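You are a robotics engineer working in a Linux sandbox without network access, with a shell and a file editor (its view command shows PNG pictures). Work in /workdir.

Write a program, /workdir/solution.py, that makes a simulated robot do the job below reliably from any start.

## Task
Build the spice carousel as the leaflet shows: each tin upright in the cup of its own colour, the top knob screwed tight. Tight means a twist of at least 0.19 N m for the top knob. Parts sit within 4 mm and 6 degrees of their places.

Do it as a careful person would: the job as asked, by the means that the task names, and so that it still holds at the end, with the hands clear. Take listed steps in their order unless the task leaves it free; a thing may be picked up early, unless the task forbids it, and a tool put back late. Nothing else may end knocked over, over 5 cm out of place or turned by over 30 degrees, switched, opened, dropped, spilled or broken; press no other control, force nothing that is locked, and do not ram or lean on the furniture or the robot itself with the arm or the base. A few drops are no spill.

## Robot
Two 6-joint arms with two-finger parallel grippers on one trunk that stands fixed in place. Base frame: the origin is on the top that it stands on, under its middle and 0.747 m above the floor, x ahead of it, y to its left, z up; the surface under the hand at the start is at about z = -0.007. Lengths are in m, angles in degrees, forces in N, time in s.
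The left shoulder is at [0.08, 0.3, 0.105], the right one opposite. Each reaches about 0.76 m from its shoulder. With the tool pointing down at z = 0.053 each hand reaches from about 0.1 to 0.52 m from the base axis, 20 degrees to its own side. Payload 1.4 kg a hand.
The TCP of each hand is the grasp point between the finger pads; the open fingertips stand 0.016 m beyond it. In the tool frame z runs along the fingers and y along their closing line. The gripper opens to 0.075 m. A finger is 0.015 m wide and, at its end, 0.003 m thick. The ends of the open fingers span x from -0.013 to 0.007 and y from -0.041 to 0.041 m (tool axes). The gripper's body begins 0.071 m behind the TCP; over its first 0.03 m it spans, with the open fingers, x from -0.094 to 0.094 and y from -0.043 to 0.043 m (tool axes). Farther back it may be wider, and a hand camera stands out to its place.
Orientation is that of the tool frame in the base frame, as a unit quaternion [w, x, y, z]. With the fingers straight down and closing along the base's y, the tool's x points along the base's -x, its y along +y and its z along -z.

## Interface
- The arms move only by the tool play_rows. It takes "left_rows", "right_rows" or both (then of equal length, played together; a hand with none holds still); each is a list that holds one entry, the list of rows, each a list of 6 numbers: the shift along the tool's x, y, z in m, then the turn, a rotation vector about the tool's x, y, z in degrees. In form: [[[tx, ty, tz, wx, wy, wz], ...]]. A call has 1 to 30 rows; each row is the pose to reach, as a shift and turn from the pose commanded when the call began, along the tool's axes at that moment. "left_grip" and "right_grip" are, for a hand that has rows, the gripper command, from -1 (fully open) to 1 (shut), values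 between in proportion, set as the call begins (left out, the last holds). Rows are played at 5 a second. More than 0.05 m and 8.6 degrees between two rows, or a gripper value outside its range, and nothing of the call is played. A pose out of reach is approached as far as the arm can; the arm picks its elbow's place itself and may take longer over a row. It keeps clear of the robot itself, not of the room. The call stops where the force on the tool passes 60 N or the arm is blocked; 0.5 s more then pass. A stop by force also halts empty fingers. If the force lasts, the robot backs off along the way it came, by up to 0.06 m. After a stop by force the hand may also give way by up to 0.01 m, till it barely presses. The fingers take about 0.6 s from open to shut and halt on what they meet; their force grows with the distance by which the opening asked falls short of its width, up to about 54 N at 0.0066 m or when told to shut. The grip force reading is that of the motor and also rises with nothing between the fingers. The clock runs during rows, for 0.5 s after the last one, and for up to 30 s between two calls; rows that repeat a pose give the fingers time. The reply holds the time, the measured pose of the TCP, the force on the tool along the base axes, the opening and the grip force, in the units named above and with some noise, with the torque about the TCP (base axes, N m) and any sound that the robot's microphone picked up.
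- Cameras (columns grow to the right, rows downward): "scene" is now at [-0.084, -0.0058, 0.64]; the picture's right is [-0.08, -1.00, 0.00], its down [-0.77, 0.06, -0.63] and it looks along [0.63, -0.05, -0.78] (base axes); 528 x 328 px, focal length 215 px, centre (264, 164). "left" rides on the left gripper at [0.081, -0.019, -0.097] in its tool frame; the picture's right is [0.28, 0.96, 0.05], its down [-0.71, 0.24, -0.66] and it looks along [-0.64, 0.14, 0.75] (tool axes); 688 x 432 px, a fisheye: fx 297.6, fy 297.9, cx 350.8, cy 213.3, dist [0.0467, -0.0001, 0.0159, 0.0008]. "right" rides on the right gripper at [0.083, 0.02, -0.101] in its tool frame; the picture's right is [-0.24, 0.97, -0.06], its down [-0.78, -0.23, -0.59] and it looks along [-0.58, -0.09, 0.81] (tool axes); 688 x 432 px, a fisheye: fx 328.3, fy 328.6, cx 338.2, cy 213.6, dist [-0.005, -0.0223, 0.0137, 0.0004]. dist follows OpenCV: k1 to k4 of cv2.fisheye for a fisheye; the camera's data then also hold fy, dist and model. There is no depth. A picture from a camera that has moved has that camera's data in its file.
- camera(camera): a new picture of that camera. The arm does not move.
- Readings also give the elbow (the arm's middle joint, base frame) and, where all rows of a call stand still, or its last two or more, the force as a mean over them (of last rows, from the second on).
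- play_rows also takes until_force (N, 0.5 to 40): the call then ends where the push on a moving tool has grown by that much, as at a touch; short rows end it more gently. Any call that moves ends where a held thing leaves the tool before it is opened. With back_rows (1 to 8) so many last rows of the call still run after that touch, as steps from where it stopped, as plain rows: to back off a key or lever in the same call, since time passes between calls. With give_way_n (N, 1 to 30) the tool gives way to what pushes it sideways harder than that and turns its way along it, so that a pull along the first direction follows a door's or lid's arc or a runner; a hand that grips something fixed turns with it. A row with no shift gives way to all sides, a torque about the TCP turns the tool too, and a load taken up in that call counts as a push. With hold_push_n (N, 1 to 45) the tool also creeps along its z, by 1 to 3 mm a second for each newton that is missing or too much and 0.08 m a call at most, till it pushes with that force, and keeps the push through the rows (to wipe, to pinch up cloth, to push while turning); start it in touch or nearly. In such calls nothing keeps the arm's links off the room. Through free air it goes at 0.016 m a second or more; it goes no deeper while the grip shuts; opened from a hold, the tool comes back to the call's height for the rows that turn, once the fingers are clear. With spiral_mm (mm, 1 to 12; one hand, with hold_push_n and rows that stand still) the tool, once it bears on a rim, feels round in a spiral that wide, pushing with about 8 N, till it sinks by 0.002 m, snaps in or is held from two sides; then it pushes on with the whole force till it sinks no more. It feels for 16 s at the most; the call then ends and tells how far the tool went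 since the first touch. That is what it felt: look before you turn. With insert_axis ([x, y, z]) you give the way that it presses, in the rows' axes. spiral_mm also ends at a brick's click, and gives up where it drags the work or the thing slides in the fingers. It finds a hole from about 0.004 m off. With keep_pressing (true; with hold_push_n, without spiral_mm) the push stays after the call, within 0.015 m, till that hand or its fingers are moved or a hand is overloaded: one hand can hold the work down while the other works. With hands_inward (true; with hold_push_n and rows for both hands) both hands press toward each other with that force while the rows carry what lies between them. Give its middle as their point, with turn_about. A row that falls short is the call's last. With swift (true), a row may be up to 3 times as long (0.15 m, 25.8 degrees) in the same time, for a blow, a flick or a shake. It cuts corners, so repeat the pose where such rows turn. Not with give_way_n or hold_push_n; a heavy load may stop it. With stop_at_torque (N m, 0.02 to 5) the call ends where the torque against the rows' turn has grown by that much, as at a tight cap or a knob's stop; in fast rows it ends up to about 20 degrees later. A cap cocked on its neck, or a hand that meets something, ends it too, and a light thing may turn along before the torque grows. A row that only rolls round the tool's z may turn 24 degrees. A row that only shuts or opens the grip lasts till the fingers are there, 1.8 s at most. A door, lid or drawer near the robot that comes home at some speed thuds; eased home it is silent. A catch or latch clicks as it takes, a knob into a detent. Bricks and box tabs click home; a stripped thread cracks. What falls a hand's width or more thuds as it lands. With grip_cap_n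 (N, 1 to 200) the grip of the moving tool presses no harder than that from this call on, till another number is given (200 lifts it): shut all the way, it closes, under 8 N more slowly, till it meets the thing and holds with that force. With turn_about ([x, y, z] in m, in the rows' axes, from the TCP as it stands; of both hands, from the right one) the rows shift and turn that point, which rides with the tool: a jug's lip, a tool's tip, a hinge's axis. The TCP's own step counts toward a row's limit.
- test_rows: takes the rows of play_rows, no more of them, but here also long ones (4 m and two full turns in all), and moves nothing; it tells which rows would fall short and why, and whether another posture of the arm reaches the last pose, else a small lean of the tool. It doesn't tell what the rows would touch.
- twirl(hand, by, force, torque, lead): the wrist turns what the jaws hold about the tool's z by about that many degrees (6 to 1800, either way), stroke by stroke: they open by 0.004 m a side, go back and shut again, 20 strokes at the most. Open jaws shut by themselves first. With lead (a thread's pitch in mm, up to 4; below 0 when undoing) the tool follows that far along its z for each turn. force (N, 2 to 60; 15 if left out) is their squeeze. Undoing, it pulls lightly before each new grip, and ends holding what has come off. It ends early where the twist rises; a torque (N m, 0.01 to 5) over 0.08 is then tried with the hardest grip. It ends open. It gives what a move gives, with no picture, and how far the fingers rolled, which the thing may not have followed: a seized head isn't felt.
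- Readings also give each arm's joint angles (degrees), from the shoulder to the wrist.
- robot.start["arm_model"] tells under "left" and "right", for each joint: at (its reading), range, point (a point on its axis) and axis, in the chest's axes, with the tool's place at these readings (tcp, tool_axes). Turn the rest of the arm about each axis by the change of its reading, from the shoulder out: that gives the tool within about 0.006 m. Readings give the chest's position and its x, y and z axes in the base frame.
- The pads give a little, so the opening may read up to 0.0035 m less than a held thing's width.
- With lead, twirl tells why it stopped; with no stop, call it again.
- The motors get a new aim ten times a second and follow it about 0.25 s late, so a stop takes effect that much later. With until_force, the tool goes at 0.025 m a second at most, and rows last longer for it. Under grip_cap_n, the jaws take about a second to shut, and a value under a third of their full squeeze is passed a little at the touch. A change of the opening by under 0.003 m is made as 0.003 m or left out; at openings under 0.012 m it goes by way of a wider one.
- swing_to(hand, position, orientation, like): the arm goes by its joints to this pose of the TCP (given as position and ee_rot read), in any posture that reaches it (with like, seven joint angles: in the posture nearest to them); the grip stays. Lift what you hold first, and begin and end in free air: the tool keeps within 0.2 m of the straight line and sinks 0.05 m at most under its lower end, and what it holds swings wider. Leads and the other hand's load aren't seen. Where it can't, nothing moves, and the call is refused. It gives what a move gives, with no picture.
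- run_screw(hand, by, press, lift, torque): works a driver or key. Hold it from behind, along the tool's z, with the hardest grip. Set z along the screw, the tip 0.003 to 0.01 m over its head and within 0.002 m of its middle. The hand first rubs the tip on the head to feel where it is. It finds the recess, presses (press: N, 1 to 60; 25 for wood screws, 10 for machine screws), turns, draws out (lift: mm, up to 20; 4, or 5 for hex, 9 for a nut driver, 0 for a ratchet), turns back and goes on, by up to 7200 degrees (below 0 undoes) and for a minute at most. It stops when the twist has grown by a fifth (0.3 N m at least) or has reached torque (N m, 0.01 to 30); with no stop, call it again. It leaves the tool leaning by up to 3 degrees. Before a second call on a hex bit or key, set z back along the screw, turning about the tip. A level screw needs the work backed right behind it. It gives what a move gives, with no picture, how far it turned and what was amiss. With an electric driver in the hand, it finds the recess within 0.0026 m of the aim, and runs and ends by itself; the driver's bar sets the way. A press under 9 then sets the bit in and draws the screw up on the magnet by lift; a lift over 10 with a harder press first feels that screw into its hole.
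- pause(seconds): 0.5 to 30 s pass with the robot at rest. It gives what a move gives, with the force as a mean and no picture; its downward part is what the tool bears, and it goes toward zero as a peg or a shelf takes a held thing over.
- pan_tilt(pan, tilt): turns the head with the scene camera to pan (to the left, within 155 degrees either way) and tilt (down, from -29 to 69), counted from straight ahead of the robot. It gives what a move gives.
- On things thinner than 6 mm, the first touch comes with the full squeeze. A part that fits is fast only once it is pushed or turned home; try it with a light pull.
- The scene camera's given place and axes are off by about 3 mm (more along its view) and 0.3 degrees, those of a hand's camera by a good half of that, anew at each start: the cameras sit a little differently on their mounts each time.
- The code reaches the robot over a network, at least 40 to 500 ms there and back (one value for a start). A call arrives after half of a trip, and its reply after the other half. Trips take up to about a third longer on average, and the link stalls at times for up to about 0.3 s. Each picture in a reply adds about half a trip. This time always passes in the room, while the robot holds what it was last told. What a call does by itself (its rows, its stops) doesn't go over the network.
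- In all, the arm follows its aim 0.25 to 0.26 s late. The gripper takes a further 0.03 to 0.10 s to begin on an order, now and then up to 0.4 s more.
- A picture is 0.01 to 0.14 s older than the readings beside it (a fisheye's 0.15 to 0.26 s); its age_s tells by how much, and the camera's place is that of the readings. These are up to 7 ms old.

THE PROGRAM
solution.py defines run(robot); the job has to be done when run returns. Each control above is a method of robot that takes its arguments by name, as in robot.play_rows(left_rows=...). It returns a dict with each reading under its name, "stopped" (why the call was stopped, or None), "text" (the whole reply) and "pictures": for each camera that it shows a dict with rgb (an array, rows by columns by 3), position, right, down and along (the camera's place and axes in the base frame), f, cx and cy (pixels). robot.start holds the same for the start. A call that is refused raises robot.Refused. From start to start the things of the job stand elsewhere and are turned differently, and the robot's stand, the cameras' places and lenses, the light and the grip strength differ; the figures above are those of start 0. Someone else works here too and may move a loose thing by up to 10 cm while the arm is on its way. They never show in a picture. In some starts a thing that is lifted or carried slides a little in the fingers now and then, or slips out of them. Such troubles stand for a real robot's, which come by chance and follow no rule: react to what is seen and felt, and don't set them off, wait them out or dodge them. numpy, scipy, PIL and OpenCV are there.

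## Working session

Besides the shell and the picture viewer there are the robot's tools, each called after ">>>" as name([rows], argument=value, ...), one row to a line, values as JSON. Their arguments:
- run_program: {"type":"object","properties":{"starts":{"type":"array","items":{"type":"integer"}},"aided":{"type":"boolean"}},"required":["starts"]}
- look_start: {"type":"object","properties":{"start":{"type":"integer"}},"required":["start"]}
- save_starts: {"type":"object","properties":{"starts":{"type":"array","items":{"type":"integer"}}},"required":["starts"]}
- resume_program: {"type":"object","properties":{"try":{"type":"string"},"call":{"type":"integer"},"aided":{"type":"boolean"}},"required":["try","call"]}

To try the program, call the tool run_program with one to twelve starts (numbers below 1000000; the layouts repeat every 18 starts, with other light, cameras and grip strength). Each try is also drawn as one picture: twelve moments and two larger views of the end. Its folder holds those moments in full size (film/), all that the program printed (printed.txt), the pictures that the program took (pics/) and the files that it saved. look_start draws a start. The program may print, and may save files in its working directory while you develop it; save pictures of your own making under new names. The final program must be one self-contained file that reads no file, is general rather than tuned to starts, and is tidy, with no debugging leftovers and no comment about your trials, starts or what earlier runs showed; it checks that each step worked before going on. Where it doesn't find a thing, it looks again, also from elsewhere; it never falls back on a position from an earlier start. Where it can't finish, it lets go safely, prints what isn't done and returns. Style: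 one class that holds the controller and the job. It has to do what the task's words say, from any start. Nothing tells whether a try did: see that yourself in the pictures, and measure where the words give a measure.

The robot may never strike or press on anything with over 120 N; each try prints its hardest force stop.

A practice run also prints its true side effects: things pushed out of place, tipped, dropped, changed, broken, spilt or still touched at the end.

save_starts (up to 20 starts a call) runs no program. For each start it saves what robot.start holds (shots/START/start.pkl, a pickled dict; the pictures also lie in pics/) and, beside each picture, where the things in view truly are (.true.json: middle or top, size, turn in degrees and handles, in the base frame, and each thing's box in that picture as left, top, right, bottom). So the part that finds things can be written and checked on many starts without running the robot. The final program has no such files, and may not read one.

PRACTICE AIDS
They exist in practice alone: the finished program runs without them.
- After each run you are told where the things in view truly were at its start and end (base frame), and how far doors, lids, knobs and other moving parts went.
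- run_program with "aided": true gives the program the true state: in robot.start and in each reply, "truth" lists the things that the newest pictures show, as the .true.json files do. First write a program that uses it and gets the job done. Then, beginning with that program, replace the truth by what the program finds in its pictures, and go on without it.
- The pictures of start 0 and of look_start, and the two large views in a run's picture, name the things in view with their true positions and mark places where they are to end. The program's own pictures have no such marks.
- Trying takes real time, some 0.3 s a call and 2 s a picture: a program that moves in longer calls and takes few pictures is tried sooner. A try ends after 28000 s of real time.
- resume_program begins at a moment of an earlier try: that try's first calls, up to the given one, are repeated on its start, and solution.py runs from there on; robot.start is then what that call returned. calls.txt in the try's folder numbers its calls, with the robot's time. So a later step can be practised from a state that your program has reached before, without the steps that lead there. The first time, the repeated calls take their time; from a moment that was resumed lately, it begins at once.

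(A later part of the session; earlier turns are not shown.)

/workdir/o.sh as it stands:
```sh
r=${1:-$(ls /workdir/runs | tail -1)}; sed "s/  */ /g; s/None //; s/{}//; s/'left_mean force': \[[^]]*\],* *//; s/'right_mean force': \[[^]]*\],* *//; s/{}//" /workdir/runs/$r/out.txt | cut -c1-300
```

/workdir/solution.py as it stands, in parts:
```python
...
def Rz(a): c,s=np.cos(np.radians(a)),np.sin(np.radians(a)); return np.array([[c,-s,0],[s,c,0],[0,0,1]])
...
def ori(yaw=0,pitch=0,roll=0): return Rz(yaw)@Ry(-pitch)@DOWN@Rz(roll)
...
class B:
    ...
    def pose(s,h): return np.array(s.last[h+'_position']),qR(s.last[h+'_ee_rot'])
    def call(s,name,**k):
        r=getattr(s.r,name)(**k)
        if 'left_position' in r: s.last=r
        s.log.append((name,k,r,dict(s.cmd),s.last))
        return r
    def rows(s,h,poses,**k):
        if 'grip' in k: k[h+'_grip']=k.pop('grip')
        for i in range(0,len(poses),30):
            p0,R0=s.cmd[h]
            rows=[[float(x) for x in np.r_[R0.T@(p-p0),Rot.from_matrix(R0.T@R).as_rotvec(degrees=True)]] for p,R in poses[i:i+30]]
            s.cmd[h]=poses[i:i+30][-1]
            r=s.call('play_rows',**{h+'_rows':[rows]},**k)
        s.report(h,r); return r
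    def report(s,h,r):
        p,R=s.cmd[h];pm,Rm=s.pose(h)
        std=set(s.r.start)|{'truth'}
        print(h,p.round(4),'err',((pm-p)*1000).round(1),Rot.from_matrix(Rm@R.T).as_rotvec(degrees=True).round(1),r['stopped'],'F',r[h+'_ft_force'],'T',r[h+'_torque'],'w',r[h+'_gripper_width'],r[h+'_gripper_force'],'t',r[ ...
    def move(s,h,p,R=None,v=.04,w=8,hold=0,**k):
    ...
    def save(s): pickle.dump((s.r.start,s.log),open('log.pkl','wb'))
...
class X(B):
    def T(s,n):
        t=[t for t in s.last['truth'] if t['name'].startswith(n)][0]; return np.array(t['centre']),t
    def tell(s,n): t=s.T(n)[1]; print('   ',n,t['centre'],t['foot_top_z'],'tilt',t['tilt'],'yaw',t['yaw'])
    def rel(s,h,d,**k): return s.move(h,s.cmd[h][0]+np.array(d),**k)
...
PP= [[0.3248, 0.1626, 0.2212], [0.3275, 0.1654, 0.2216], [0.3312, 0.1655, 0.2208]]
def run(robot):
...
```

```bash
cd /workdir && ls && cat solution.py && cat o2.sh
```

```text
dev
lay.py
o.sh
o2.sh
pics
runs
shots
solution.py
start0
import numpy as np, pickle, cv2
from scipy.spatial.transform import Rotation as Rot
def qR(q): return Rot.from_quat([q[1],q[2],q[3],q[0]]).as_matrix()
DOWN=np.array([[-1.,0,0],[0,1,0],[0,0,-1]])
FWD=np.array([[0,0,1.],[0,1,0],[-1,0,0]])
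def Rz(a): c,s=np.cos(np.radians(a)),np.sin(np.radians(a)); return np.array([[c,-s,0],[s,c,0],[0,0,1]])
def Ry(a): c,s=np.cos(np.radians(a)),np.sin(np.radians(a)); return np.array([[c,0,s],[0,1,0],[-s,0,c]])
def Rx(a): c,s=np.cos(np.radians(a)),np.sin(np.radians(a)); return np.array([[1,0,0],[0,c,-s],[0,s,c]])
def ori(yaw=0,pitch=0,roll=0): return Rz(yaw)@Ry(-pitch)@DOWN@Rz(roll)
SIDE={'left':1,'right':-1}
def joints(r,h):
    q=r[h+'_joint angles'];s=SIDE[h]
    return np.array([-s*q[0],q[1],q[3]-90,q[4],s*(q[5]-90),-s*q[6]])
def lim(h):
    return np.array([[-173,148] if h=='left' else [-148,173],[-88,118],[-88,85],[-88,88],[-88,88],[-118,118]],float)
def chain(h,a):
    p=np.array([.06,.3*SIDE[h],.105]);R=Rz(a[0]);P=[p];A=[R[:,2]]
    p=p+R@[.02,0,0];P.append(p);A.append(R[:,1]);R=R@Ry(a[1])
    p=p+R@[0,0,.264];P.append(p);A.append(R[:,1]);R=R@Ry(a[2])
    p=p+R@[.245,0,.06];P.append(p);A.append(R[:,1]);R=R@Ry(a[3])
    p=p+R@[.074,0,0];P.append(p);A.append(R[:,2]);R=R@Rz(a[4])
    P.append(p);A.append(R[:,0]);R=R@Rx(a[5])@FWD
    return p+R@[.044,0,.1663],R,np.array(P),np.array(A)
def fk(h,a): return chain(h,a)[:2]
def ik(h,p,R):
    w=np.asarray(p)-R@[.044,0,.1663]-[.06,.3*SIDE[h],.105]
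    a1=np.degrees(np.arctan2(w[1],w[0]))
    M=Rz(-a1)@R@FWD.T
    ph=np.arctan2(-M[2,0],M[0,0]);a5=np.arcsin(np.clip(M[1,0],-1,1));a6=np.arctan2(-M[1,2],M[1,1])
    r=np.hypot(w[0],w[1])-.02-.074*np.cos(ph);z=w[2]+.074*np.sin(ph)
    d=np.hypot(r,z);L=np.hypot(.245,.06)
    if d>=.264+L or d<.03: return None
    a2=np.arctan2(r,z)-np.arccos((.264**2+d*d-L*L)/(2*.264*d))
    e=np.arctan2(z-.264*np.cos(a2),r-.264*np.sin(a2))
    a3=np.arctan2(.06,.245)-e-a2
    return np.r_[a1,np.degrees([a2,a3,ph-a2-a3,a5,a6])]
def margin(h,p,R):
    a=ik(h,p,R)
    if a is None: return -99
    L=lim(h);return min((a-L[:,0]).min(),(L[:,1]-a).min())
class B:
    def __init__(s,robot):
        s.r=robot; s.last=robot.start; s.log=[]
        s.cmd={h:s.pose(h) for h in('left','right')}
    def pose(s,h): return np.array(s.last[h+'_position']),qR(s.last[h+'_ee_rot'])
    def call(s,name,**k):
        r=getattr(s.r,name)(**k)
        if 'left_position' in r: s.last=r
        s.log.append((name,k,r,dict(s.cmd),s.last))
        return r
    def rows(s,h,poses,**k):
        if 'grip' in k: k[h+'_grip']=k.pop('grip')
        for i in range(0,len(poses),30):
            p0,R0=s.cmd[h]
            rows=[[float(x) for x in np.r_[R0.T@(p-p0),Rot.from_matrix(R0.T@R).as_rotvec(degrees=True)]] for p,R in poses[i:i+30]]
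            s.cmd[h]=poses[i:i+30][-1]
            r=s.call('play_rows',**{h+'_rows':[rows]},**k)
        s.report(h,r); return r
    def report(s,h,r):
        p,R=s.cmd[h];pm,Rm=s.pose(h)
        std=set(s.r.start)|{'truth'}
        print(h,p.round(4),'err',((pm-p)*1000).round(1),Rot.from_matrix(Rm@R.T).as_rotvec(degrees=True).round(1),r['stopped'],'F',r[h+'_ft_force'],'T',r[h+'_torque'],'w',r[h+'_gripper_width'],r[h+'_gripper_force'],'t',r['time'],{k:v for k,v in r.items() if k not in std and 'joints allow' not in k})
    def move(s,h,p,R=None,v=.04,w=8,hold=0,**k):
        p0,R0=s.cmd[h]; p=np.array(p,float); R=R0 if R is None else R
        rv=Rot.from_matrix(R0.T@R).as_rotvec(degrees=True)
        n=int(max(1,np.ceil(np.linalg.norm(p-p0)/v),np.ceil(np.linalg.norm(rv)/w)))
        ts=[min(i+1,n)/n for i in range(n+hold)]
        poses=[(p0+(p-p0)*t,R0@Rot.from_rotvec(rv*t,degrees=True).as_matrix()) for t in ts]
        m=min(margin(h,*x) for x in poses)
        if m<0: print('UNREACH',m,p); return
        return s.rows(h,poses,**k)
    def jmove(s,h,p,R,hold=0,**k):
        a0=ik(h,*s.cmd[h]);a1=ik(h,p,R)
        if margin(h,p,R)<0: print('UNREACH',p,a1); return
        for n in range(1,200):
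            poses=[fk(h,a0+(a1-a0)*i/n) for i in range(n+1)]
            if all(np.linalg.norm(a[0]-b[0])<.045 and Rot.from_matrix(a[1].T@b[1]).magnitude()<np.radians(8) for a,b in zip(poses,poses[1:])): break
        return s.rows(h,poses[1:]+poses[-1:]*hold,**k)
    def cam(s,c): return s.call('camera',camera=c)
    def save(s): pickle.dump((s.r.start,s.log),open('log.pkl','wb'))
import sys
class X(B):
    def T(s,n):
        t=[t for t in s.last['truth'] if t['name'].startswith(n)][0]; return np.array(t['centre']),t
    def tell(s,n): t=s.T(n)[1]; print('   ',n,t['centre'],t['foot_top_z'],'tilt',t['tilt'],'yaw',t['yaw'])
    def rel(s,h,d,**k): return s.move(h,s.cmd[h][0]+np.array(d),**k)
    def servo(s,h,n,xy,it=3):
        for i in range(it):
            d=np.array(xy[:2])-s.T(n)[0][:2]
            if abs(d).max()<.0005: break
            s.rel(h,[*d,0],hold=1); s.tell(n)
PP= [[0.3248, 0.1626, 0.2212], [0.3275, 0.1654, 0.2216], [0.3312, 0.1655, 0.2208]]
def run(robot):
  b=X(robot); o=sys.stdout; sys.stdout=open('out.txt','w'); h='left'
  try:
    b.rel(h,[0,0,0],grip=1,grip_cap_n=200); n=0
    for k in range(26):
        z=b.T('top')[0][2]+.012
        for y in ((-25,-80) if z>.2155 else range(20,-81,-10)):
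            xy=[np.polyval(np.polyfit([20,-30,-80],np.array(PP)[:,i],2),y) for i in (0,1)]
            b.move(h,np.r_[xy,z],ori(y,35),w=8,hold=1); b.tell('top')
            if z<.2155: b.tell('car')
        b.rel(h,[0,0,0],grip=-.5)
        if abs(b.T('car')[1]['yaw']+75)>5: break
        b.move(h,np.r_[PP[0][:2],z],ori(30,35)); b.rel(h,[0,0,0],grip=1)
    b.rel(h,[0,0,0],grip=-.5)
  finally:
    b.save(); sys.stdout.close(); sys.stdout=o
sh /workdir/o.sh | sed 's/^left \[[^]]*\]//; s/ t [0-9.]* //; s/\] \[[^]]*\] tilt/] tilt/; s/,//g' | awk '/^ (top|car|ball|large)/{printf "%s",$0;next}{printf "\n%s",$0}' | cut -c1-300
```

```bash
cd /workdir && cat dev/base1.py dev/exp.py dev/show.py dev/truths.py dev/vis0.py
```

```text
import numpy as np, pickle, cv2
from scipy.spatial.transform import Rotation as Rot
def qR(q): return Rot.from_quat([q[1],q[2],q[3],q[0]]).as_matrix()
DOWN=np.array([[-1.,0,0],[0,1,0],[0,0,-1]])
FWD=np.array([[0,0,1.],[0,1,0],[-1,0,0]])
def Rz(a): c,s=np.cos(np.radians(a)),np.sin(np.radians(a)); return np.array([[c,-s,0],[s,c,0],[0,0,1]])
def Ry(a): c,s=np.cos(np.radians(a)),np.sin(np.radians(a)); return np.array([[c,0,s],[0,1,0],[-s,0,c]])
def Rx(a): c,s=np.cos(np.radians(a)),np.sin(np.radians(a)); return np.array([[1,0,0],[0,c,-s],[0,s,c]])
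def ori(yaw=0,pitch=0,roll=0): return Rz(yaw)@Ry(-pitch)@DOWN@Rz(roll)
SIDE={'left':1,'right':-1}
def joints(r,h):
    q=r[h+'_joint angles'];s=SIDE[h]
    return np.array([-s*q[0],q[1],q[3]-90,q[4],s*(q[5]-90),-s*q[6]])
def lim(h):
    return np.array([[-173,148] if h=='left' else [-148,173],[-88,118],[-88,85],[-88,88],[-88,88],[-118,118]],float)
def chain(h,a):
    p=np.array([.06,.3*SIDE[h],.105]);R=Rz(a[0]);P=[p];A=[R[:,2]]
    p=p+R@[.02,0,0];P.append(p);A.append(R[:,1]);R=R@Ry(a[1])
    p=p+R@[0,0,.264];P.append(p);A.append(R[:,1]);R=R@Ry(a[2])
    p=p+R@[.245,0,.06];P.append(p);A.append(R[:,1]);R=R@Ry(a[3])
    p=p+R@[.074,0,0];P.append(p);A.append(R[:,2]);R=R@Rz(a[4])
    P.append(p);A.append(R[:,0]);R=R@Rx(a[5])@FWD
    return p+R@[.044,0,.1663],R,np.array(P),np.array(A)
def fk(h,a): return chain(h,a)[:2]
def ik(h,p,R):
    w=np.asarray(p)-R@[.044,0,.1663]-[.06,.3*SIDE[h],.105]
    a1=np.degrees(np.arctan2(w[1],w[0]))
    M=Rz(-a1)@R@FWD.T
    ph=np.arctan2(-M[2,0],M[0,0]);a5=np.arcsin(np.clip(M[1,0],-1,1));a6=np.arctan2(-M[1,2],M[1,1])
    r=np.hypot(w[0],w[1])-.02-.074*np.cos(ph);z=w[2]+.074*np.sin(ph)
    d=np.hypot(r,z);L=np.hypot(.245,.06)
    if d>=.264+L or d<.03: return None
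    a2=np.arctan2(r,z)-np.arccos((.264**2+d*d-L*L)/(2*.264*d))
    e=np.arctan2(z-.264*np.cos(a2),r-.264*np.sin(a2))
    a3=np.arctan2(.06,.245)-e-a2
    return np.r_[a1,np.degrees([a2,a3,ph-a2-a3,a5,a6])]
def margin(h,p,R):
    a=ik(h,p,R)
    if a is None: return -99
    L=lim(h);return min((a-L[:,0]).min(),(L[:,1]-a).min())
class B:
    def __init__(s,robot):
        s.r=robot; s.last=robot.start; s.log=[]
        s.cmd={h:s.pose(h) for h in('left','right')}
    def pose(s,h): return np.array(s.last[h+'_position']),qR(s.last[h+'_ee_rot'])
    def call(s,name,**k):
        r=getattr(s.r,name)(**k)
        if 'left_position' in r: s.last=r
        s.log.append((name,k,r,dict(s.cmd),s.last))
        return r
    def rows(s,h,poses,**k):
        if 'grip' in k: k[h+'_grip']=k.pop('grip')
        for i in range(0,len(poses),30):
            p0,R0=s.cmd[h]
            rows=[[float(x) for x in np.r_[R0.T@(p-p0),Rot.from_matrix(R0.T@R).as_rotvec(degrees=True)]] for p,R in poses[i:i+30]]
            s.cmd[h]=poses[i:i+30][-1]
            r=s.call('play_rows',**{h+'_rows':[rows]},**k)
        s.report(h,r); return r
    def report(s,h,r):
        p,R=s.cmd[h];pm,Rm=s.pose(h)
        std=set(s.r.start)|{'truth'}
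        print(h,p.round(4),'err',((pm-p)*1000).round(1),Rot.from_matrix(Rm@R.T).as_rotvec(degrees=True).round(1),r['stopped'],'F',r[h+'_ft_force'],'T',r[h+'_torque'],'w',r[h+'_gripper_width'],r[h+'_gripper_force'],'t',r['time'],{k:v for k,v in r.items() if k not in std and 'joints allow' not in k})
    def move(s,h,p,R=None,v=.04,w=8,hold=0,**k):
        p0,R0=s.cmd[h]; p=np.array(p,float); R=R0 if R is None else R
        rv=Rot.from_matrix(R0.T@R).as_rotvec(degrees=True)
        n=int(max(1,np.ceil(np.linalg.norm(p-p0)/v),np.ceil(np.linalg.norm(rv)/w)))
        ts=[min(i+1,n)/n for i in range(n+hold)]
        poses=[(p0+(p-p0)*t,R0@Rot.from_rotvec(rv*t,degrees=True).as_matrix()) for t in ts]
        m=min(margin(h,*x) for x in poses)
        if m<0: print('UNREACH',m,p); return
        return s.rows(h,poses,**k)
    def jmove(s,h,p,R,hold=0,**k):
        a0=ik(h,*s.cmd[h]);a1=ik(h,p,R)
        if margin(h,p,R)<0: print('UNREACH',p,a1); return
        for n in range(1,200):
            poses=[fk(h,a0+(a1-a0)*i/n) for i in range(n+1)]
            if all(np.linalg.norm(a[0]-b[0])<.045 and Rot.from_matrix(a[1].T@b[1]).magnitude()<np.radians(8) for a,b in zip(poses,poses[1:])): break
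        return s.rows(h,poses[1:]+poses[-1:]*hold,**k)
    def cam(s,c): return s.call('camera',camera=c)
    def save(s): pickle.dump((s.r.start,s.log),open('log.pkl','wb'))
import sys
class X(B):
    def T(s,n):
        t=[t for t in s.last['truth'] if t['name'].startswith(n)][0]; return np.array(t['centre']),t
    def tell(s,n): t=s.T(n)[1]; print('   ',n,t['centre'],t['foot_top_z'],'tilt',t['tilt'],'yaw',t['yaw'])
    def rel(s,h,d,**k): return s.move(h,s.cmd[h][0]+np.array(d),**k)
    def servo(s,h,n,xy,it=3):
        for i in range(it):
            d=np.array(xy[:2])-s.T(n)[0][:2]
            if abs(d).max()<.0005: break
            s.rel(h,[*d,0],hold=1); s.tell(n)
import pickle,cv2,numpy as np,sys
def load(run): return pickle.load(open(f'/workdir/runs/{run}/log.pkl','rb'))
def pics(run):
    st,log=load(run)
    return [(k['camera'],r['pictures'][k['camera']],r.get('truth'),last) for n,k,r,cmd,last in log if n=='camera']
def sheet(ims,cols,out='a'):
    h=max(i.shape[0] for i in ims);w=max(i.shape[1] for i in ims)
    ims=[cv2.copyMakeBorder(np.ascontiguousarray(i),0,h-i.shape[0],0,w-i.shape[1],cv2.BORDER_CONSTANT) for i in ims]
    while len(ims)%cols: ims.append(ims[0]*0)
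    cv2.imwrite(f'/workdir/pics/{out}.png',np.vstack([np.hstack(ims[i:i+cols]) for i in range(0,len(ims),cols)])[:,:,::-1])
def gam(im,g=.6): return (255*(im/255.)**g).astype('u1')
import json,glob
def things(s):
    th={}
    for f in glob.glob(f'/workdir/shots/{s}/pics/*.true.json'):
        for t in json.load(open(f))['things']: th[t['name']]=t
    return th
from base1 import *
from show import *
from scipy.optimize import least_squares
names=['paprika','turmeric','oregano','cinnamon','poppy','garlic','cumin','sumac','pepper','ginger']
REF=np.nanmedian(np.load('/workdir/dev/C.npy'),0)
class View:
    def __init__(s,c):
        s.c=c;s.im=c['rgb'].astype('f4');s.p=np.array(c['position'])
        U,_,V=np.linalg.svd(np.c_[c['right'],c['down'],c['along']]);s.R=U@V
    def pix(s,X):
        c=s.c;r=np.hypot(X[...,0],X[...,1])+1e-12
        if 'dist' in c:
            t=np.arctan2(r,X[...,2]);t2=np.minimum(t*t,2);k=c['dist'];m=t*(1+t2*(k[0]+t2*(k[1]+t2*(k[2]+t2*k[3]))))/r
        else: m=1/np.maximum(X[...,2],1e-3)
        return np.stack([c['cx']-.5+c['f']*m*X[...,0],c['cy']-.5+c.get('fy',c['f'])*m*X[...,1]],-1)
    def proj(s,P): return s.pix((P-s.p)@s.R)
    def smp(s,u,im=None):
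        sh=u.shape[:-1];u=u.reshape(-1,sh[-1],2).astype('f4')
        return cv2.remap(s.im if im is None else im,u[...,0],u[...,1],cv2.INTER_LINEAR).reshape(*sh,-1)
def outline(cam,c,r,z0,z1,n=36):
    a=np.linspace(0,2*np.pi,n,endpoint=False);d=np.c_[np.cos(a),np.sin(a),0*a];t=np.c_[-np.sin(a),np.cos(a),0*a]
    P=np.r_[c[:2],0]+r*d;f=((cam-P)*d).sum(1)>0
    P[:,2]=np.where(f,z0,z1);return P,t,f
def edges(v,P,T,L):
    u=v.proj(P);t=v.proj(P+T*1e-4)-u;t/=np.linalg.norm(t,axis=1)[:,None];n=np.c_[t[:,1],-t[:,0]]
    o=np.arange(-L-1,L+1.01,.5)
    S=sum(v.smp(u[:,None]+k*t[:,None]+o[None,:,None]*n[:,None]) for k in(-1,0,1))/3
    g=np.linalg.norm(S[:,4:]-S[:,:-4],axis=2);o=o[2:-2]
    i=np.clip((g*np.exp(-.5*(o/L)**2)).argmax(1),1,len(o)-2);k=np.arange(len(i))
    a,b,c=g[k,i-1],g[k,i],g[k,i+1];d=o[i]+.5*np.clip(.5*(a-c)/np.minimum(a-2*b+c,-1e-6),-1,1)
    return u+d[:,None]*n,n,b
```

>>> resume_program(try="009_start20", call=89, aided=true)

```text
start 20: the program crashed; ended at 176 s after 1 calls; force stops 0; side effects: wj spice knob is still touched; picture: runs/010_start20/film.png
truly, at the start (base frame, m): carousel base middle [0.326, 0.165, 0.096], turned -75.0 degrees; paprika tin middle [0.389, -0.085, 0.02], turned 47.0 degrees; turmeric tin middle [0.396, 0.051, 0.02], turned 82.0 degrees; oregano tin middle [0.313, 0.002, 0.02], turned 18.0 degrees; cinnamon tin middle [0.306, -0.358, 0.02], turned -129.0 degrees; poppy tin middle [0.222, -0.049, 0.02], turned -39.0 degrees; garlic tin middle [0.555, -0.15, 0.02], turned 161.0 degrees; large turntable middle [0.303, 0.607, 0.011], turned -172.0 degrees; cumin tin middle [0.111, 0.01, 0.02], turned -36.0 degrees; sumac tin middle [0.25, -0.117, 0.02], turned 59.0 degrees; pepper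 tin middle [0.11, -0.151, 0.02], turned 19.0 degrees; ginger tin middle [0.474, -0.262, 0.02], turned -118.0 degrees; small turntable middle [0.405, 0.362, 0.021], turned -77.0 degrees; spacer column middle [0.457, -0.192, 0.021], turned -61.0 degrees; brass collar middle [0.464, -0.07, -0.001], turned -91.0 degrees; top knob middle [0.356, -0.169, 0.01], turned -63.0 degrees
truly, at the end (base frame, m): carousel base middle [0.326, 0.165, 0.096], turned -75.0 degrees; ball race middle [0.139, 0.358, -0.001], turned 84.0 degrees; paprika tin middle [0.389, -0.085, 0.02], turned 47.0 degrees; turmeric tin middle [0.396, 0.051, 0.02], turned 82.0 degrees; oregano tin middle [0.313, 0.002, 0.02], turned 18.0 degrees; cinnamon tin middle [0.306, -0.358, 0.02], turned -129.0 degrees; poppy tin middle [0.222, -0.049, 0.02], turned -39.0 degrees; garlic tin middle [0.555, -0.15, 0.02], turned 161.0 degrees; large turntable middle [0.303, 0.607, 0.011], turned -172.0 degrees; cumin tin middle [0.111, 0.01, 0.02], turned -36.0 degrees; sumac tin middle [0.25, -0.117, 0.02], turned 59.0 degrees; pepper tin middle [0.11, -0.151, 0.02], turned 19.0 degrees; ginger tin middle [0.474, -0.262, 0.02], turned -118.0 degrees; small turntable middle [0.405, 0.362, 0.021], turned -77.0 degrees; spacer column middle [0.457, -0.192, 0.021], turned -61.0 degrees; brass collar middle [0.464, -0.07, -0.001], turned -91.0 degrees
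Traceback (most recent call last):
  File "solution.py", line 98, in run
    z=b.T('top')[0][2]+.012
      ~~~^^^^^^^
  File "solution.py", line 84, in T
    t=[t for t in s.last['truth'] if t['name'].startswith(n)][0]; return np.array(t['centre']),t
      ~~~~~~~~~~~~~~~~~~~~~~~~~~~~~~~~~~~~~~~~~~~~~~~~~~~~~~~^^^
IndexError: list index out of range
```

```bash
cd /workdir && cat o.sh; tail -30 runs/009_start20/out.txt | cut -c1-220; tail -5 runs/009_start20/calls.txt | cut -c1-200
```

```text
r=${1:-$(ls /workdir/runs | tail -1)}; sed "s/  */ /g; s/None //; s/{}//; s/'left_mean force': \[[^]]*\],* *//; s/'right_mean force': \[[^]]*\],* *//; s/{}//" /workdir/runs/$r/out.txt | cut -c1-300
left [0.3258 0.1672 0.221 ] err [ 5.2 -1.3  1.9] [-0.3 -1.2  0.5] None F [-1.5, 0.0, -0.1] T [-0.02, 0.08, 0.1] w 0.035 22.0 t 140.1 {}
    top [0.326, 0.165, 0.21] [0.192, 0.227] tilt 0 yaw -133.0
    car [0.326, 0.165, 0.096] [-0.008, 0.2] tilt 0 yaw -75.0
left [0.3258 0.1672 0.221 ] err [ 2.5 -0.6  1.3] [-0.  -0.3  0.2] None F [0.2, -0.5, 1.2] T [-0.01, 0.03, 0.04] w 0.056 0.1 t 141.2 {'left_mean force': [-0.35, 0.1, -0.53], 'right_mean force': [0.15, -0.14, 0.39]}
    top [0.326, 0.165, 0.21] [0.192, 0.227] tilt 0 yaw -133.0
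left [0.3226 0.1616 0.221 ] err [1.  0.5 0.5] [-0.3 -0.1 -0.1] None F [-1.5, 1.4, -1.8] T [-0.01, 0.0, -0.07] w 0.056 0.2 t 144.8 {}
left [0.3226 0.1616 0.221 ] err [ 1.3 -0.5  1.2] [-0.  -0.3 -0. ] None F [-1.1, 2.0, 0.1] T [0.01, 0.02, -0.02] w 0.0349 20.9 t 146.7 {'left_mean force': [-0.04, 0.24, 0.16], 'right_mean force': [0.54, 0.0, 0.73]}
left [0.3226 0.1616 0.221 ] err [1.9 0.7 1.4] [ 0.3 -0.3  1. ] None F [0.2, 0.3, 0.8] T [-0.21, -0.08, 0.08] w 0.035 21.5 t 147.8 {}
    top [0.326, 0.165, 0.21] [0.192, 0.227] tilt 0 yaw -142.0
left [0.3202 0.168  0.221 ] err [ 6.9 -2.2  2. ] [-0.3 -0.9  0.6] None F [2.8, -2.2, 0.1] T [-0.03, 0.06, 0.1] w 0.035 21.4 t 150.5 {}
    top [0.326, 0.165, 0.209] [0.192, 0.227] tilt 0 yaw 168.0
left [0.3258 0.1672 0.221 ] err [ 5.1 -1.4  1. ] [-0.  -1.2  0.6] None F [0.5, 1.1, -0.8] T [-0.04, 0.16, 0.07] w 0.035 21.5 t 153.2 {}
    top [0.326, 0.165, 0.209] [0.192, 0.226] tilt 0 yaw 118.0
    car [0.326, 0.165, 0.096] [-0.008, 0.2] tilt 0 yaw -75.0
left [0.3258 0.1672 0.221 ] err [ 3.3 -1.2  0.6] [-0.1 -0.5  0.6] None F [-0.1, -1.1, -1.5] T [-0.04, -0.02, 0.01] w 0.056 0.2 t 154.3 {'left_mean force': [-0.28, -0.58, -0.43], 'right_mean force': [0.46, -0.16, 0.67]}
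    top [0.326, 0.165, 0.209] [0.192, 0.226] tilt 0 yaw 118.0
left [0.3226 0.1616 0.22  ] err [2.2 0.4 1. ] [-0.2 -0.5  0. ] None F [-0.5, 2.0, -2.3] T [0.02, -0.03, -0.06] w 0.056 0.0 t 158.1 {}
left [0.3226 0.1616 0.22  ] err [1.8 0.2 0.9] [-0.  -0.3  0. ] None F [-0.4, 0.6, -0.5] T [0.01, -0.02, -0.07] w 0.035 21.6 t 160.0 {'left_mean force': [-0.32, 0.4, -0.34], 'right_mean force': [0.76, -0.13, 0.65]}
left [0.3226 0.1616 0.22  ] err [2.2 1.  1.2] [ 0.4 -0.4  1.1] None F [-0.2, 0.8, -0.6] T [-0.17, -0.1, 0.03] w 0.035 21.7 t 161.3 {}
    top [0.326, 0.165, 0.209] [0.192, 0.226] tilt 0 yaw 109.0
left [0.3202 0.168  0.22  ] err [ 7.3 -2.6  1.6] [-0.  -1.3  0.6] None F [1.7, -1.3, 0.1] T [-0.09, 0.13, 0.03] w 0.035 21.7 t 164.0 {}
    top [0.326, 0.165, 0.209] [0.192, 0.226] tilt 0 yaw 58.0
left [0.3258 0.1672 0.22  ] err [ 5.4 -1.7  0.8] [-0.2 -1.3  0.3] None F [-0.9, -0.2, -0.4] T [-0.02, 0.19, 0.09] w 0.035 21.9 t 166.9 {}
    top [0.326, 0.165, 0.209] [0.192, 0.226] tilt 0 yaw 8.0
    car [0.326, 0.165, 0.096] [-0.008, 0.2] tilt 0 yaw -75.0
left [0.3258 0.1672 0.22  ] err [ 3.7 -1.2  0.5] [ 0.  -0.7  0.3] None F [-0.3, 0.0, -0.3] T [-0.02, -0.05, 0.05] w 0.056 0.2 t 168.0 {'left_mean force': [-0.46, -0.28, -0.8], 'right_mean force': [0.61, -0.21, 0.57]}
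    top [0.326, 0.165, 0.209] [0.192, 0.226] tilt 0 yaw 8.0
left [0.3226 0.1616 0.22  ] err [1.7 0.6 1.3] [-0.  -0.6 -0.2] None F [-0.5, 0.9, -1.4] T [-0.03, 0.03, -0.08] w 0.056 0.1 t 171.6 {}
left [0.3226 0.1616 0.22  ] err [2.1 0.1 1.1] [-0.2 -0.6 -0.1] None F [-1.0, 0.9, 0.3] T [-0.02, 0.02, -0.04] w 0.0349 21.4 t 173.5 {'left_mean force': [0.1, 0.35, 0.11], 'right_mean force': [0.52, -0.13, 0.51]}
left [0.3226 0.1616 0.22  ] err [2.1 0.2 1.2] [-0.2 -0.6 -0.1] None F [0.0, 0.1, -0.7] T [-0.01, -0.02, 0.0] w 0.0559 0.1 t 174.6 {'left_mean force': [0.27, 0.68, -0.83], 'right_mean force': [0.91, -0.23, 0.59]}
85 166.9 s play_rows
86 168.0 s play_rows
87 171.6 s play_rows
88 173.5 s play_rows
89 174.6 s play_rows
```

```bash
cd /workdir && python - <<'E'
s=open('solution.py').read()
i=s.index('def run(robot):')
s=s[:i]+'''def run(robot):
  b=X(robot); o=sys.stdout; sys.stdout=open('out.txt','w'); h='left'
  try:
    b.rel(h,[0,0,0],grip=1,grip_cap_n=200); n=0
    for k in range(30):
        z=max(.220-.00038*k,.2125); print('stroke',k)
        for y in ((-25,-80) if k<16 else range(20,-81,-10)):
            xy=[np.polyval(np.polyfit([20,-30,-80],np.array(PP)[:,i],2),y) for i in (0,1)]
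            b.move(h,np.r_[xy,z],ori(y,35),w=8,hold=1)
            b.tell('car')
        b.rel(h,[0,0,0],grip=-.5)
        if abs(b.T('car')[1]['yaw']+75)>5: break
        b.move(h,np.r_[PP[0][:2],z],ori(30,35)); b.rel(h,[0,0,0],grip=1)
    b.rel(h,[0,0,0],grip=-.5)
  finally:
    b.save(); sys.stdout.close(); sys.stdout=o
'''
open('solution.py','w').write(s)
E
```

```text
(no output)
```

>>> resume_program(try="009_start20", call=89, aided=true)

```text
start 20: the program ran to its end; ended at 280 s after 50 calls; force stops 0; side effects: the hand isn't clear of wj spice knob; picture: runs/011_start20/film.png
truly, at the start (base frame, m): carousel base middle [0.326, 0.165, 0.096], turned -75.0 degrees; paprika tin middle [0.389, -0.085, 0.02], turned 47.0 degrees; turmeric tin middle [0.396, 0.051, 0.02], turned 82.0 degrees; oregano tin middle [0.313, 0.002, 0.02], turned 18.0 degrees; cinnamon tin middle [0.306, -0.358, 0.02], turned -129.0 degrees; poppy tin middle [0.222, -0.049, 0.02], turned -39.0 degrees; garlic tin middle [0.555, -0.15, 0.02], turned 161.0 degrees; large turntable middle [0.303, 0.607, 0.011], turned -172.0 degrees; cumin tin middle [0.111, 0.01, 0.02], turned -36.0 degrees; sumac tin middle [0.25, -0.117, 0.02], turned 59.0 degrees; pepper tin middle [0.11, -0.151, 0.02], turned 19.0 degrees; ginger tin middle [0.474, -0.262, 0.02], turned -118.0 degrees; small turntable middle [0.405, 0.362, 0.021], turned -77.0 degrees; spacer column middle [0.457, -0.192, 0.021], turned -61.0 degrees; brass collar middle [0.464, -0.07, -0.001], turned -91.0 degrees; top knob middle [0.356, -0.169, 0.01], turned -63.0 degrees
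truly, at the end (base frame, m): carousel base middle [0.324, 0.17, 0.096], turned -99.0 degrees; ball race middle [0.139, 0.358, -0.001], turned 84.0 degrees; paprika tin middle [0.389, -0.085, 0.02], turned 47.0 degrees; turmeric tin middle [0.396, 0.051, 0.02], turned 82.0 degrees; oregano tin middle [0.313, 0.002, 0.02], turned 18.0 degrees; cinnamon tin middle [0.306, -0.358, 0.02], turned -129.0 degrees; poppy tin middle [0.222, -0.049, 0.02], turned -39.0 degrees; garlic tin middle [0.555, -0.15, 0.02], turned 161.0 degrees; large turntable middle [0.303, 0.607, 0.011], turned -172.0 degrees; cumin tin middle [0.111, 0.01, 0.02], turned -36.0 degrees; sumac tin middle [0.25, -0.117, 0.02], turned 59.0 degrees; pepper tin middle [0.11, -0.151, 0.02], turned 19.0 degrees; ginger tin middle [0.474, -0.262, 0.02], turned -118.0 degrees; small turntable middle [0.405, 0.362, 0.021], turned -77.0 degrees; spacer column middle [0.457, -0.192, 0.021], turned -61.0 degrees; brass collar middle [0.464, -0.07, -0.001], turned -91.0 degrees
```

```bash
cd /workdir && sh o2.sh | sed 's/car \[[^]]*\] tilt 0//' | tail -42 | cut -c1-200
```

```text
 err [ 0.4 -0.3 0.1] [-0. 0. 0.1] F [0.7 0.4 -0.3] T [-0.05 0.0 -0.01] w 0.0346 55.0
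stroke 3
 err [ 1. -0.5 0.9] [0.1 0.1 0.8] F [0.9 -0.1 1.4] T [-0.1 0.03 0.05] w 0.0346 55.5  yaw -75.0
 err [ 0.3 -0.9 0. ] [ 0.4 -0.3 0.1] F [-0.7 1.3 -0.6] T [-0.07 0.01 0.04] w 0.0346 55.3  yaw -75.0
 err [-0. -0.5 0.4] [0.2 0.1 0.2] F [0.8 -0.6 0.7] T [-0.01 -0.02 0.0] w 0.0565 0.0
 err [ 0.7 0.4 -0.6] [-0. 0.1 -0.2] F [2.1 0.3 0.6] T [-0.01 0.01 0.01] w 0.0565 0.0
 err [0.9 0. 0.1] [0.1 0.2 0. ] F [-0.1 -0.5 0.2] T [0.02 0.03 0.01] w 0.0346 54.6
stroke 4
 err [ 1.4 -0.6 1. ] [ 0.3 -0.2 1. ] F [1.3 -0.5 0.6] T [-0.19 0.12 0.04] w 0.0346 54.6  yaw -75.0
 err [ 0.6 -1.4 0. ] [ 0.3 -0.5 0.2] F [-0.5 0.3 -0.1] T [0.03 -0.06 0.02] w 0.0346 54.9  yaw -75.0
 err [ 0.2 -1.5 -0.2] [0.5 0. 0.1] F [-0.4 -0.1 -0.5] T [-0.01 -0.04 0.02] w 0.0565 0.0
 err [0.4 0.4 0.2] [-0.2 0.5 0. ] F [-1.1 2.2 -2.2] T [-0.04 -0.02 -0.03] w 0.0565 0.0
 err [ 0.6 -0.3 0.9] [ 0.1 0.1 -0.2] F [-0.6 1.1 -0.1] T [-0.08 -0.08 -0.01] w 0.0346 55.0
stroke 5
 err [ 1.5 -0.4 1.7] [ 0.1 -0. 1.2] F [1.3 0.1 1.0] T [-0.17 0.06 0.04] w 0.0346 55.1  yaw -75.0
 err [ 0.2 -1.1 1. ] [-0.1 -0.5 0.5] F [-0.8 0.6 1.4] T [-0.01 0.02 0.0] w 0.0346 54.5  yaw -75.0
 err [ 0.2 -1.2 -0.2] [ 0.1 -0. 0.1] F [-0.1 0.7 0.7] T [0.01 0.02 0.02] w 0.0565 0.1
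 err [-0.3 0.4 0.2] [ 0.1 0.3 -0. ] F [-0.6 2.6 -1.7] T [-0.04 -0.02 -0.02] w 0.0565 0.0
 err [ 1.1 0.2 -0.1] [-0. 0.3 0.3] F [0.2 -0.1 1.4] T [0.0 0.06 0.0] w 0.0346 55.1
stroke 6
 err [ 2. -0.7 0.8] [0.1 0.1 0.5] F [0.7 -0.3 1.3] T [0.05 0.02 0.05] w 0.0346 54.9  yaw -75.0
 err [ 0.7 -1.5 0.5] [ 0. -0.5 -0.3] F [-1.4 0.8 0.1] T [-0.01 -0.08 0.05] w 0.0346 54.9  yaw -75.0
 err [ 0.6 -1.6 0.5] [-0.1 -0.4 -0.3] F [0.1 -0.3 -0.6] T [0.01 -0.03 -0.05] w 0.0565 0.2
 err [ 0.3 0.3 -0.3] [-0.1 0.4 -0.2] F [-0.9 1.7 -1.9] T [0.0 -0.05 -0.04] w 0.0565 0.1
 err [ 0.6 -0.2 0.4] [0.2 0.2 0.2] F [0.6 1.2 0.3] T [-0.05 0.04 0.0] w 0.0344 55.2
stroke 7
 err [ 1.5 -0.2 1.3] [ 0.1 -0. 0.4] F [-0.4 -1.6 1.0] T [0.15 -0.03 0.01] w 0.0346 55.1  yaw -75.0
 err [ 0.3 -1. 0.6] [ 0.1 -0.7 0.4] F [0.0 -1.3 0.3] T [0.0 0.12 0.02] w 0.0344 54.8  yaw -75.0
 err [ 0.7 -0.2 0.1] [-0. -0. 0.6] F [-0.6 -0.9 -0.3] T [0.02 -0.01 0.03] w 0.0564 0.1
 err [ 0.4 0.3 -0.5] [-0.1 0.4 -0.1] F [-0.3 0.6 -3.5] T [-0.04 -0.02 -0.03] w 0.0564 0.2
 err [ 0.9 -0.2 -0.4] [-0.2 0.4 0.2] F [0.9 1.0 0.2] T [-0.18 -0.05 0.0] w 0.0346 55.4
stroke 8
 err [ 1.6 -1. 0.3] [ 0.1 -0. 0.8] F [1.0 0.5 1.6] T [-0.14 0.1 0.05] w 0.0346 54.7  yaw -75.0
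 err [ 0.5 -1.3 -0.6] [ 0.5 -0.4 0.4] F [-0.3 -0.1 0.3] T [0.01 0.01 0.04] w 0.0346 55.1  yaw -75.0
 err [ 1.1 -0.9 -0.5] [-0.1 0. 0.6] F [-1.1 -0.1 -0.2] T [0.01 -0.03 0.01] w 0.0565 0.1
 err [ 0.8 1.5 -0.6] [-0.1 0.2 -0. ] F [-1.0 2.1 -2.4] T [-0.04 -0.04 -0.04] w 0.0565 0.0
 err [ 1.1 0.1 -0.4] [-0.1 0.2 0.2] F [0.3 0.2 0.2] T [0.04 0.02 0.0] w 0.0346 54.7
stroke 9
 err [ 1.9 -0.9 0.3] [ 0.2 -0. 1.2] F [0.4 -0.2 0.0] T [0.0 0.04 0.07] w 0.0346 54.7  yaw -75.0
 err [-1.2 1.5 -0.9] [0.2 1.6 2.9] F [-0.3 -1.7 -0.5] T [-0.01 0.12 0.55] w 0.0346 55.4  yaw -99.0
 err [ 0.4 1.5 -0.8] [0.4 0.4 0.9] F [-0.2 0.6 -1.4] T [0.02 0.03 0.03] w 0.0565 0.0
 err [ 0.4 1.5 -0.8] [0.4 0.4 0.9] F [-0.4 -0.4 0.7] T [0.04 0.0 0.06] w 0.0565 0.1
```

```bash
cd /workdir && tail -8 runs/011_start20/calls.txt && python - <<'E'
s=open('solution.py').read()
i=s.index('def run(robot):')
s=s[:i]+'''def run(robot):
  b=X(robot); o=sys.stdout; sys.stdout=open('out.txt','w'); h='left'
  try:
    z=.2166
    P=lambda y:(np.r_[[np.polyval(np.polyfit([20,-30,-80],np.array(PP)[:,i],2),y) for i in (0,1)],z],ori(y,35))
    b.rows(h,[P(y) for y in range(24,-20,-8)])
    r=b.rows(h,[P(y) for y in range(-24,-81,-6)],stop_at_torque=.12); print(r['text']); b.tell('car')
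    R=b.pose(h)[1]; y=np.degrees(np.arctan2(-R[0,1],R[1,1])); print('yaw',y)
    b.cmd[h]=b.pose(h)
    for i in range(3): r=b.call('pause',seconds=.5); b.report(h,r)
    for i in range(12):
        p,R=b.cmd[h]; b.rows(h,[(p,Rz(-1)@R)]*2); b.tell('car')
    b.rel(h,[0,0,0],grip=-.5)
  finally:
    b.save(); sys.stdout.close(); sys.stdout=o
'''
open('solution.py','w').write(s)
E
```

```text
132 267.9 s play_rows
133 269.0 s play_rows
134 272.6 s play_rows
135 273.7 s play_rows
136 276.0 s play_rows
137 278.4 s play_rows
138 279.5 s play_rows
139 280.4 s play_rows
```

>>> resume_program(try="011_start20", call=135, aided=true)

```text
start 20: the program ran to its end; ended at 295 s after 18 calls; force stops 0; side effects: the hand isn't clear of wj spice knob; picture: runs/012_start20/film.png
truly, at the start (base frame, m): carousel base middle [0.326, 0.165, 0.096], turned -75.0 degrees; paprika tin middle [0.389, -0.085, 0.02], turned 47.0 degrees; turmeric tin middle [0.396, 0.051, 0.02], turned 82.0 degrees; oregano tin middle [0.313, 0.002, 0.02], turned 18.0 degrees; cinnamon tin middle [0.306, -0.358, 0.02], turned -129.0 degrees; poppy tin middle [0.222, -0.049, 0.02], turned -39.0 degrees; garlic tin middle [0.555, -0.15, 0.02], turned 161.0 degrees; large turntable middle [0.303, 0.607, 0.011], turned -172.0 degrees; cumin tin middle [0.111, 0.01, 0.02], turned -36.0 degrees; sumac tin middle [0.25, -0.117, 0.02], turned 59.0 degrees; pepper tin middle [0.11, -0.151, 0.02], turned 19.0 degrees; ginger tin middle [0.474, -0.262, 0.02], turned -118.0 degrees; small turntable middle [0.405, 0.362, 0.021], turned -77.0 degrees; spacer column middle [0.457, -0.192, 0.021], turned -61.0 degrees; brass collar middle [0.464, -0.07, -0.001], turned -91.0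 degrees; top knob middle [0.356, -0.169, 0.01], turned -63.0 degrees
truly, at the end (base frame, m): carousel base middle [0.325, 0.167, 0.096], turned -78.0 degrees; ball race middle [0.139, 0.358, -0.001], turned 84.0 degrees; paprika tin middle [0.389, -0.085, 0.02], turned 47.0 degrees; turmeric tin middle [0.396, 0.051, 0.02], turned 82.0 degrees; oregano tin middle [0.313, 0.002, 0.02], turned 18.0 degrees; cinnamon tin middle [0.306, -0.358, 0.02], turned -129.0 degrees; poppy tin middle [0.222, -0.049, 0.02], turned -39.0 degrees; garlic tin middle [0.555, -0.15, 0.02], turned 161.0 degrees; large turntable middle [0.303, 0.607, 0.011], turned -172.0 degrees; cumin tin middle [0.111, 0.01, 0.02], turned -36.0 degrees; sumac tin middle [0.25, -0.117, 0.02], turned 59.0 degrees; pepper tin middle [0.11, -0.151, 0.02], turned 19.0 degrees; ginger tin middle [0.474, -0.262, 0.02], turned -118.0 degrees; small turntable middle [0.405, 0.362, 0.021], turned -77.0 degrees; spacer column middle [0.457, -0.192, 0.021], turned -61.0 degrees; brass collar middle [0.464, -0.07, -0.001], turned -91.0 degrees
```

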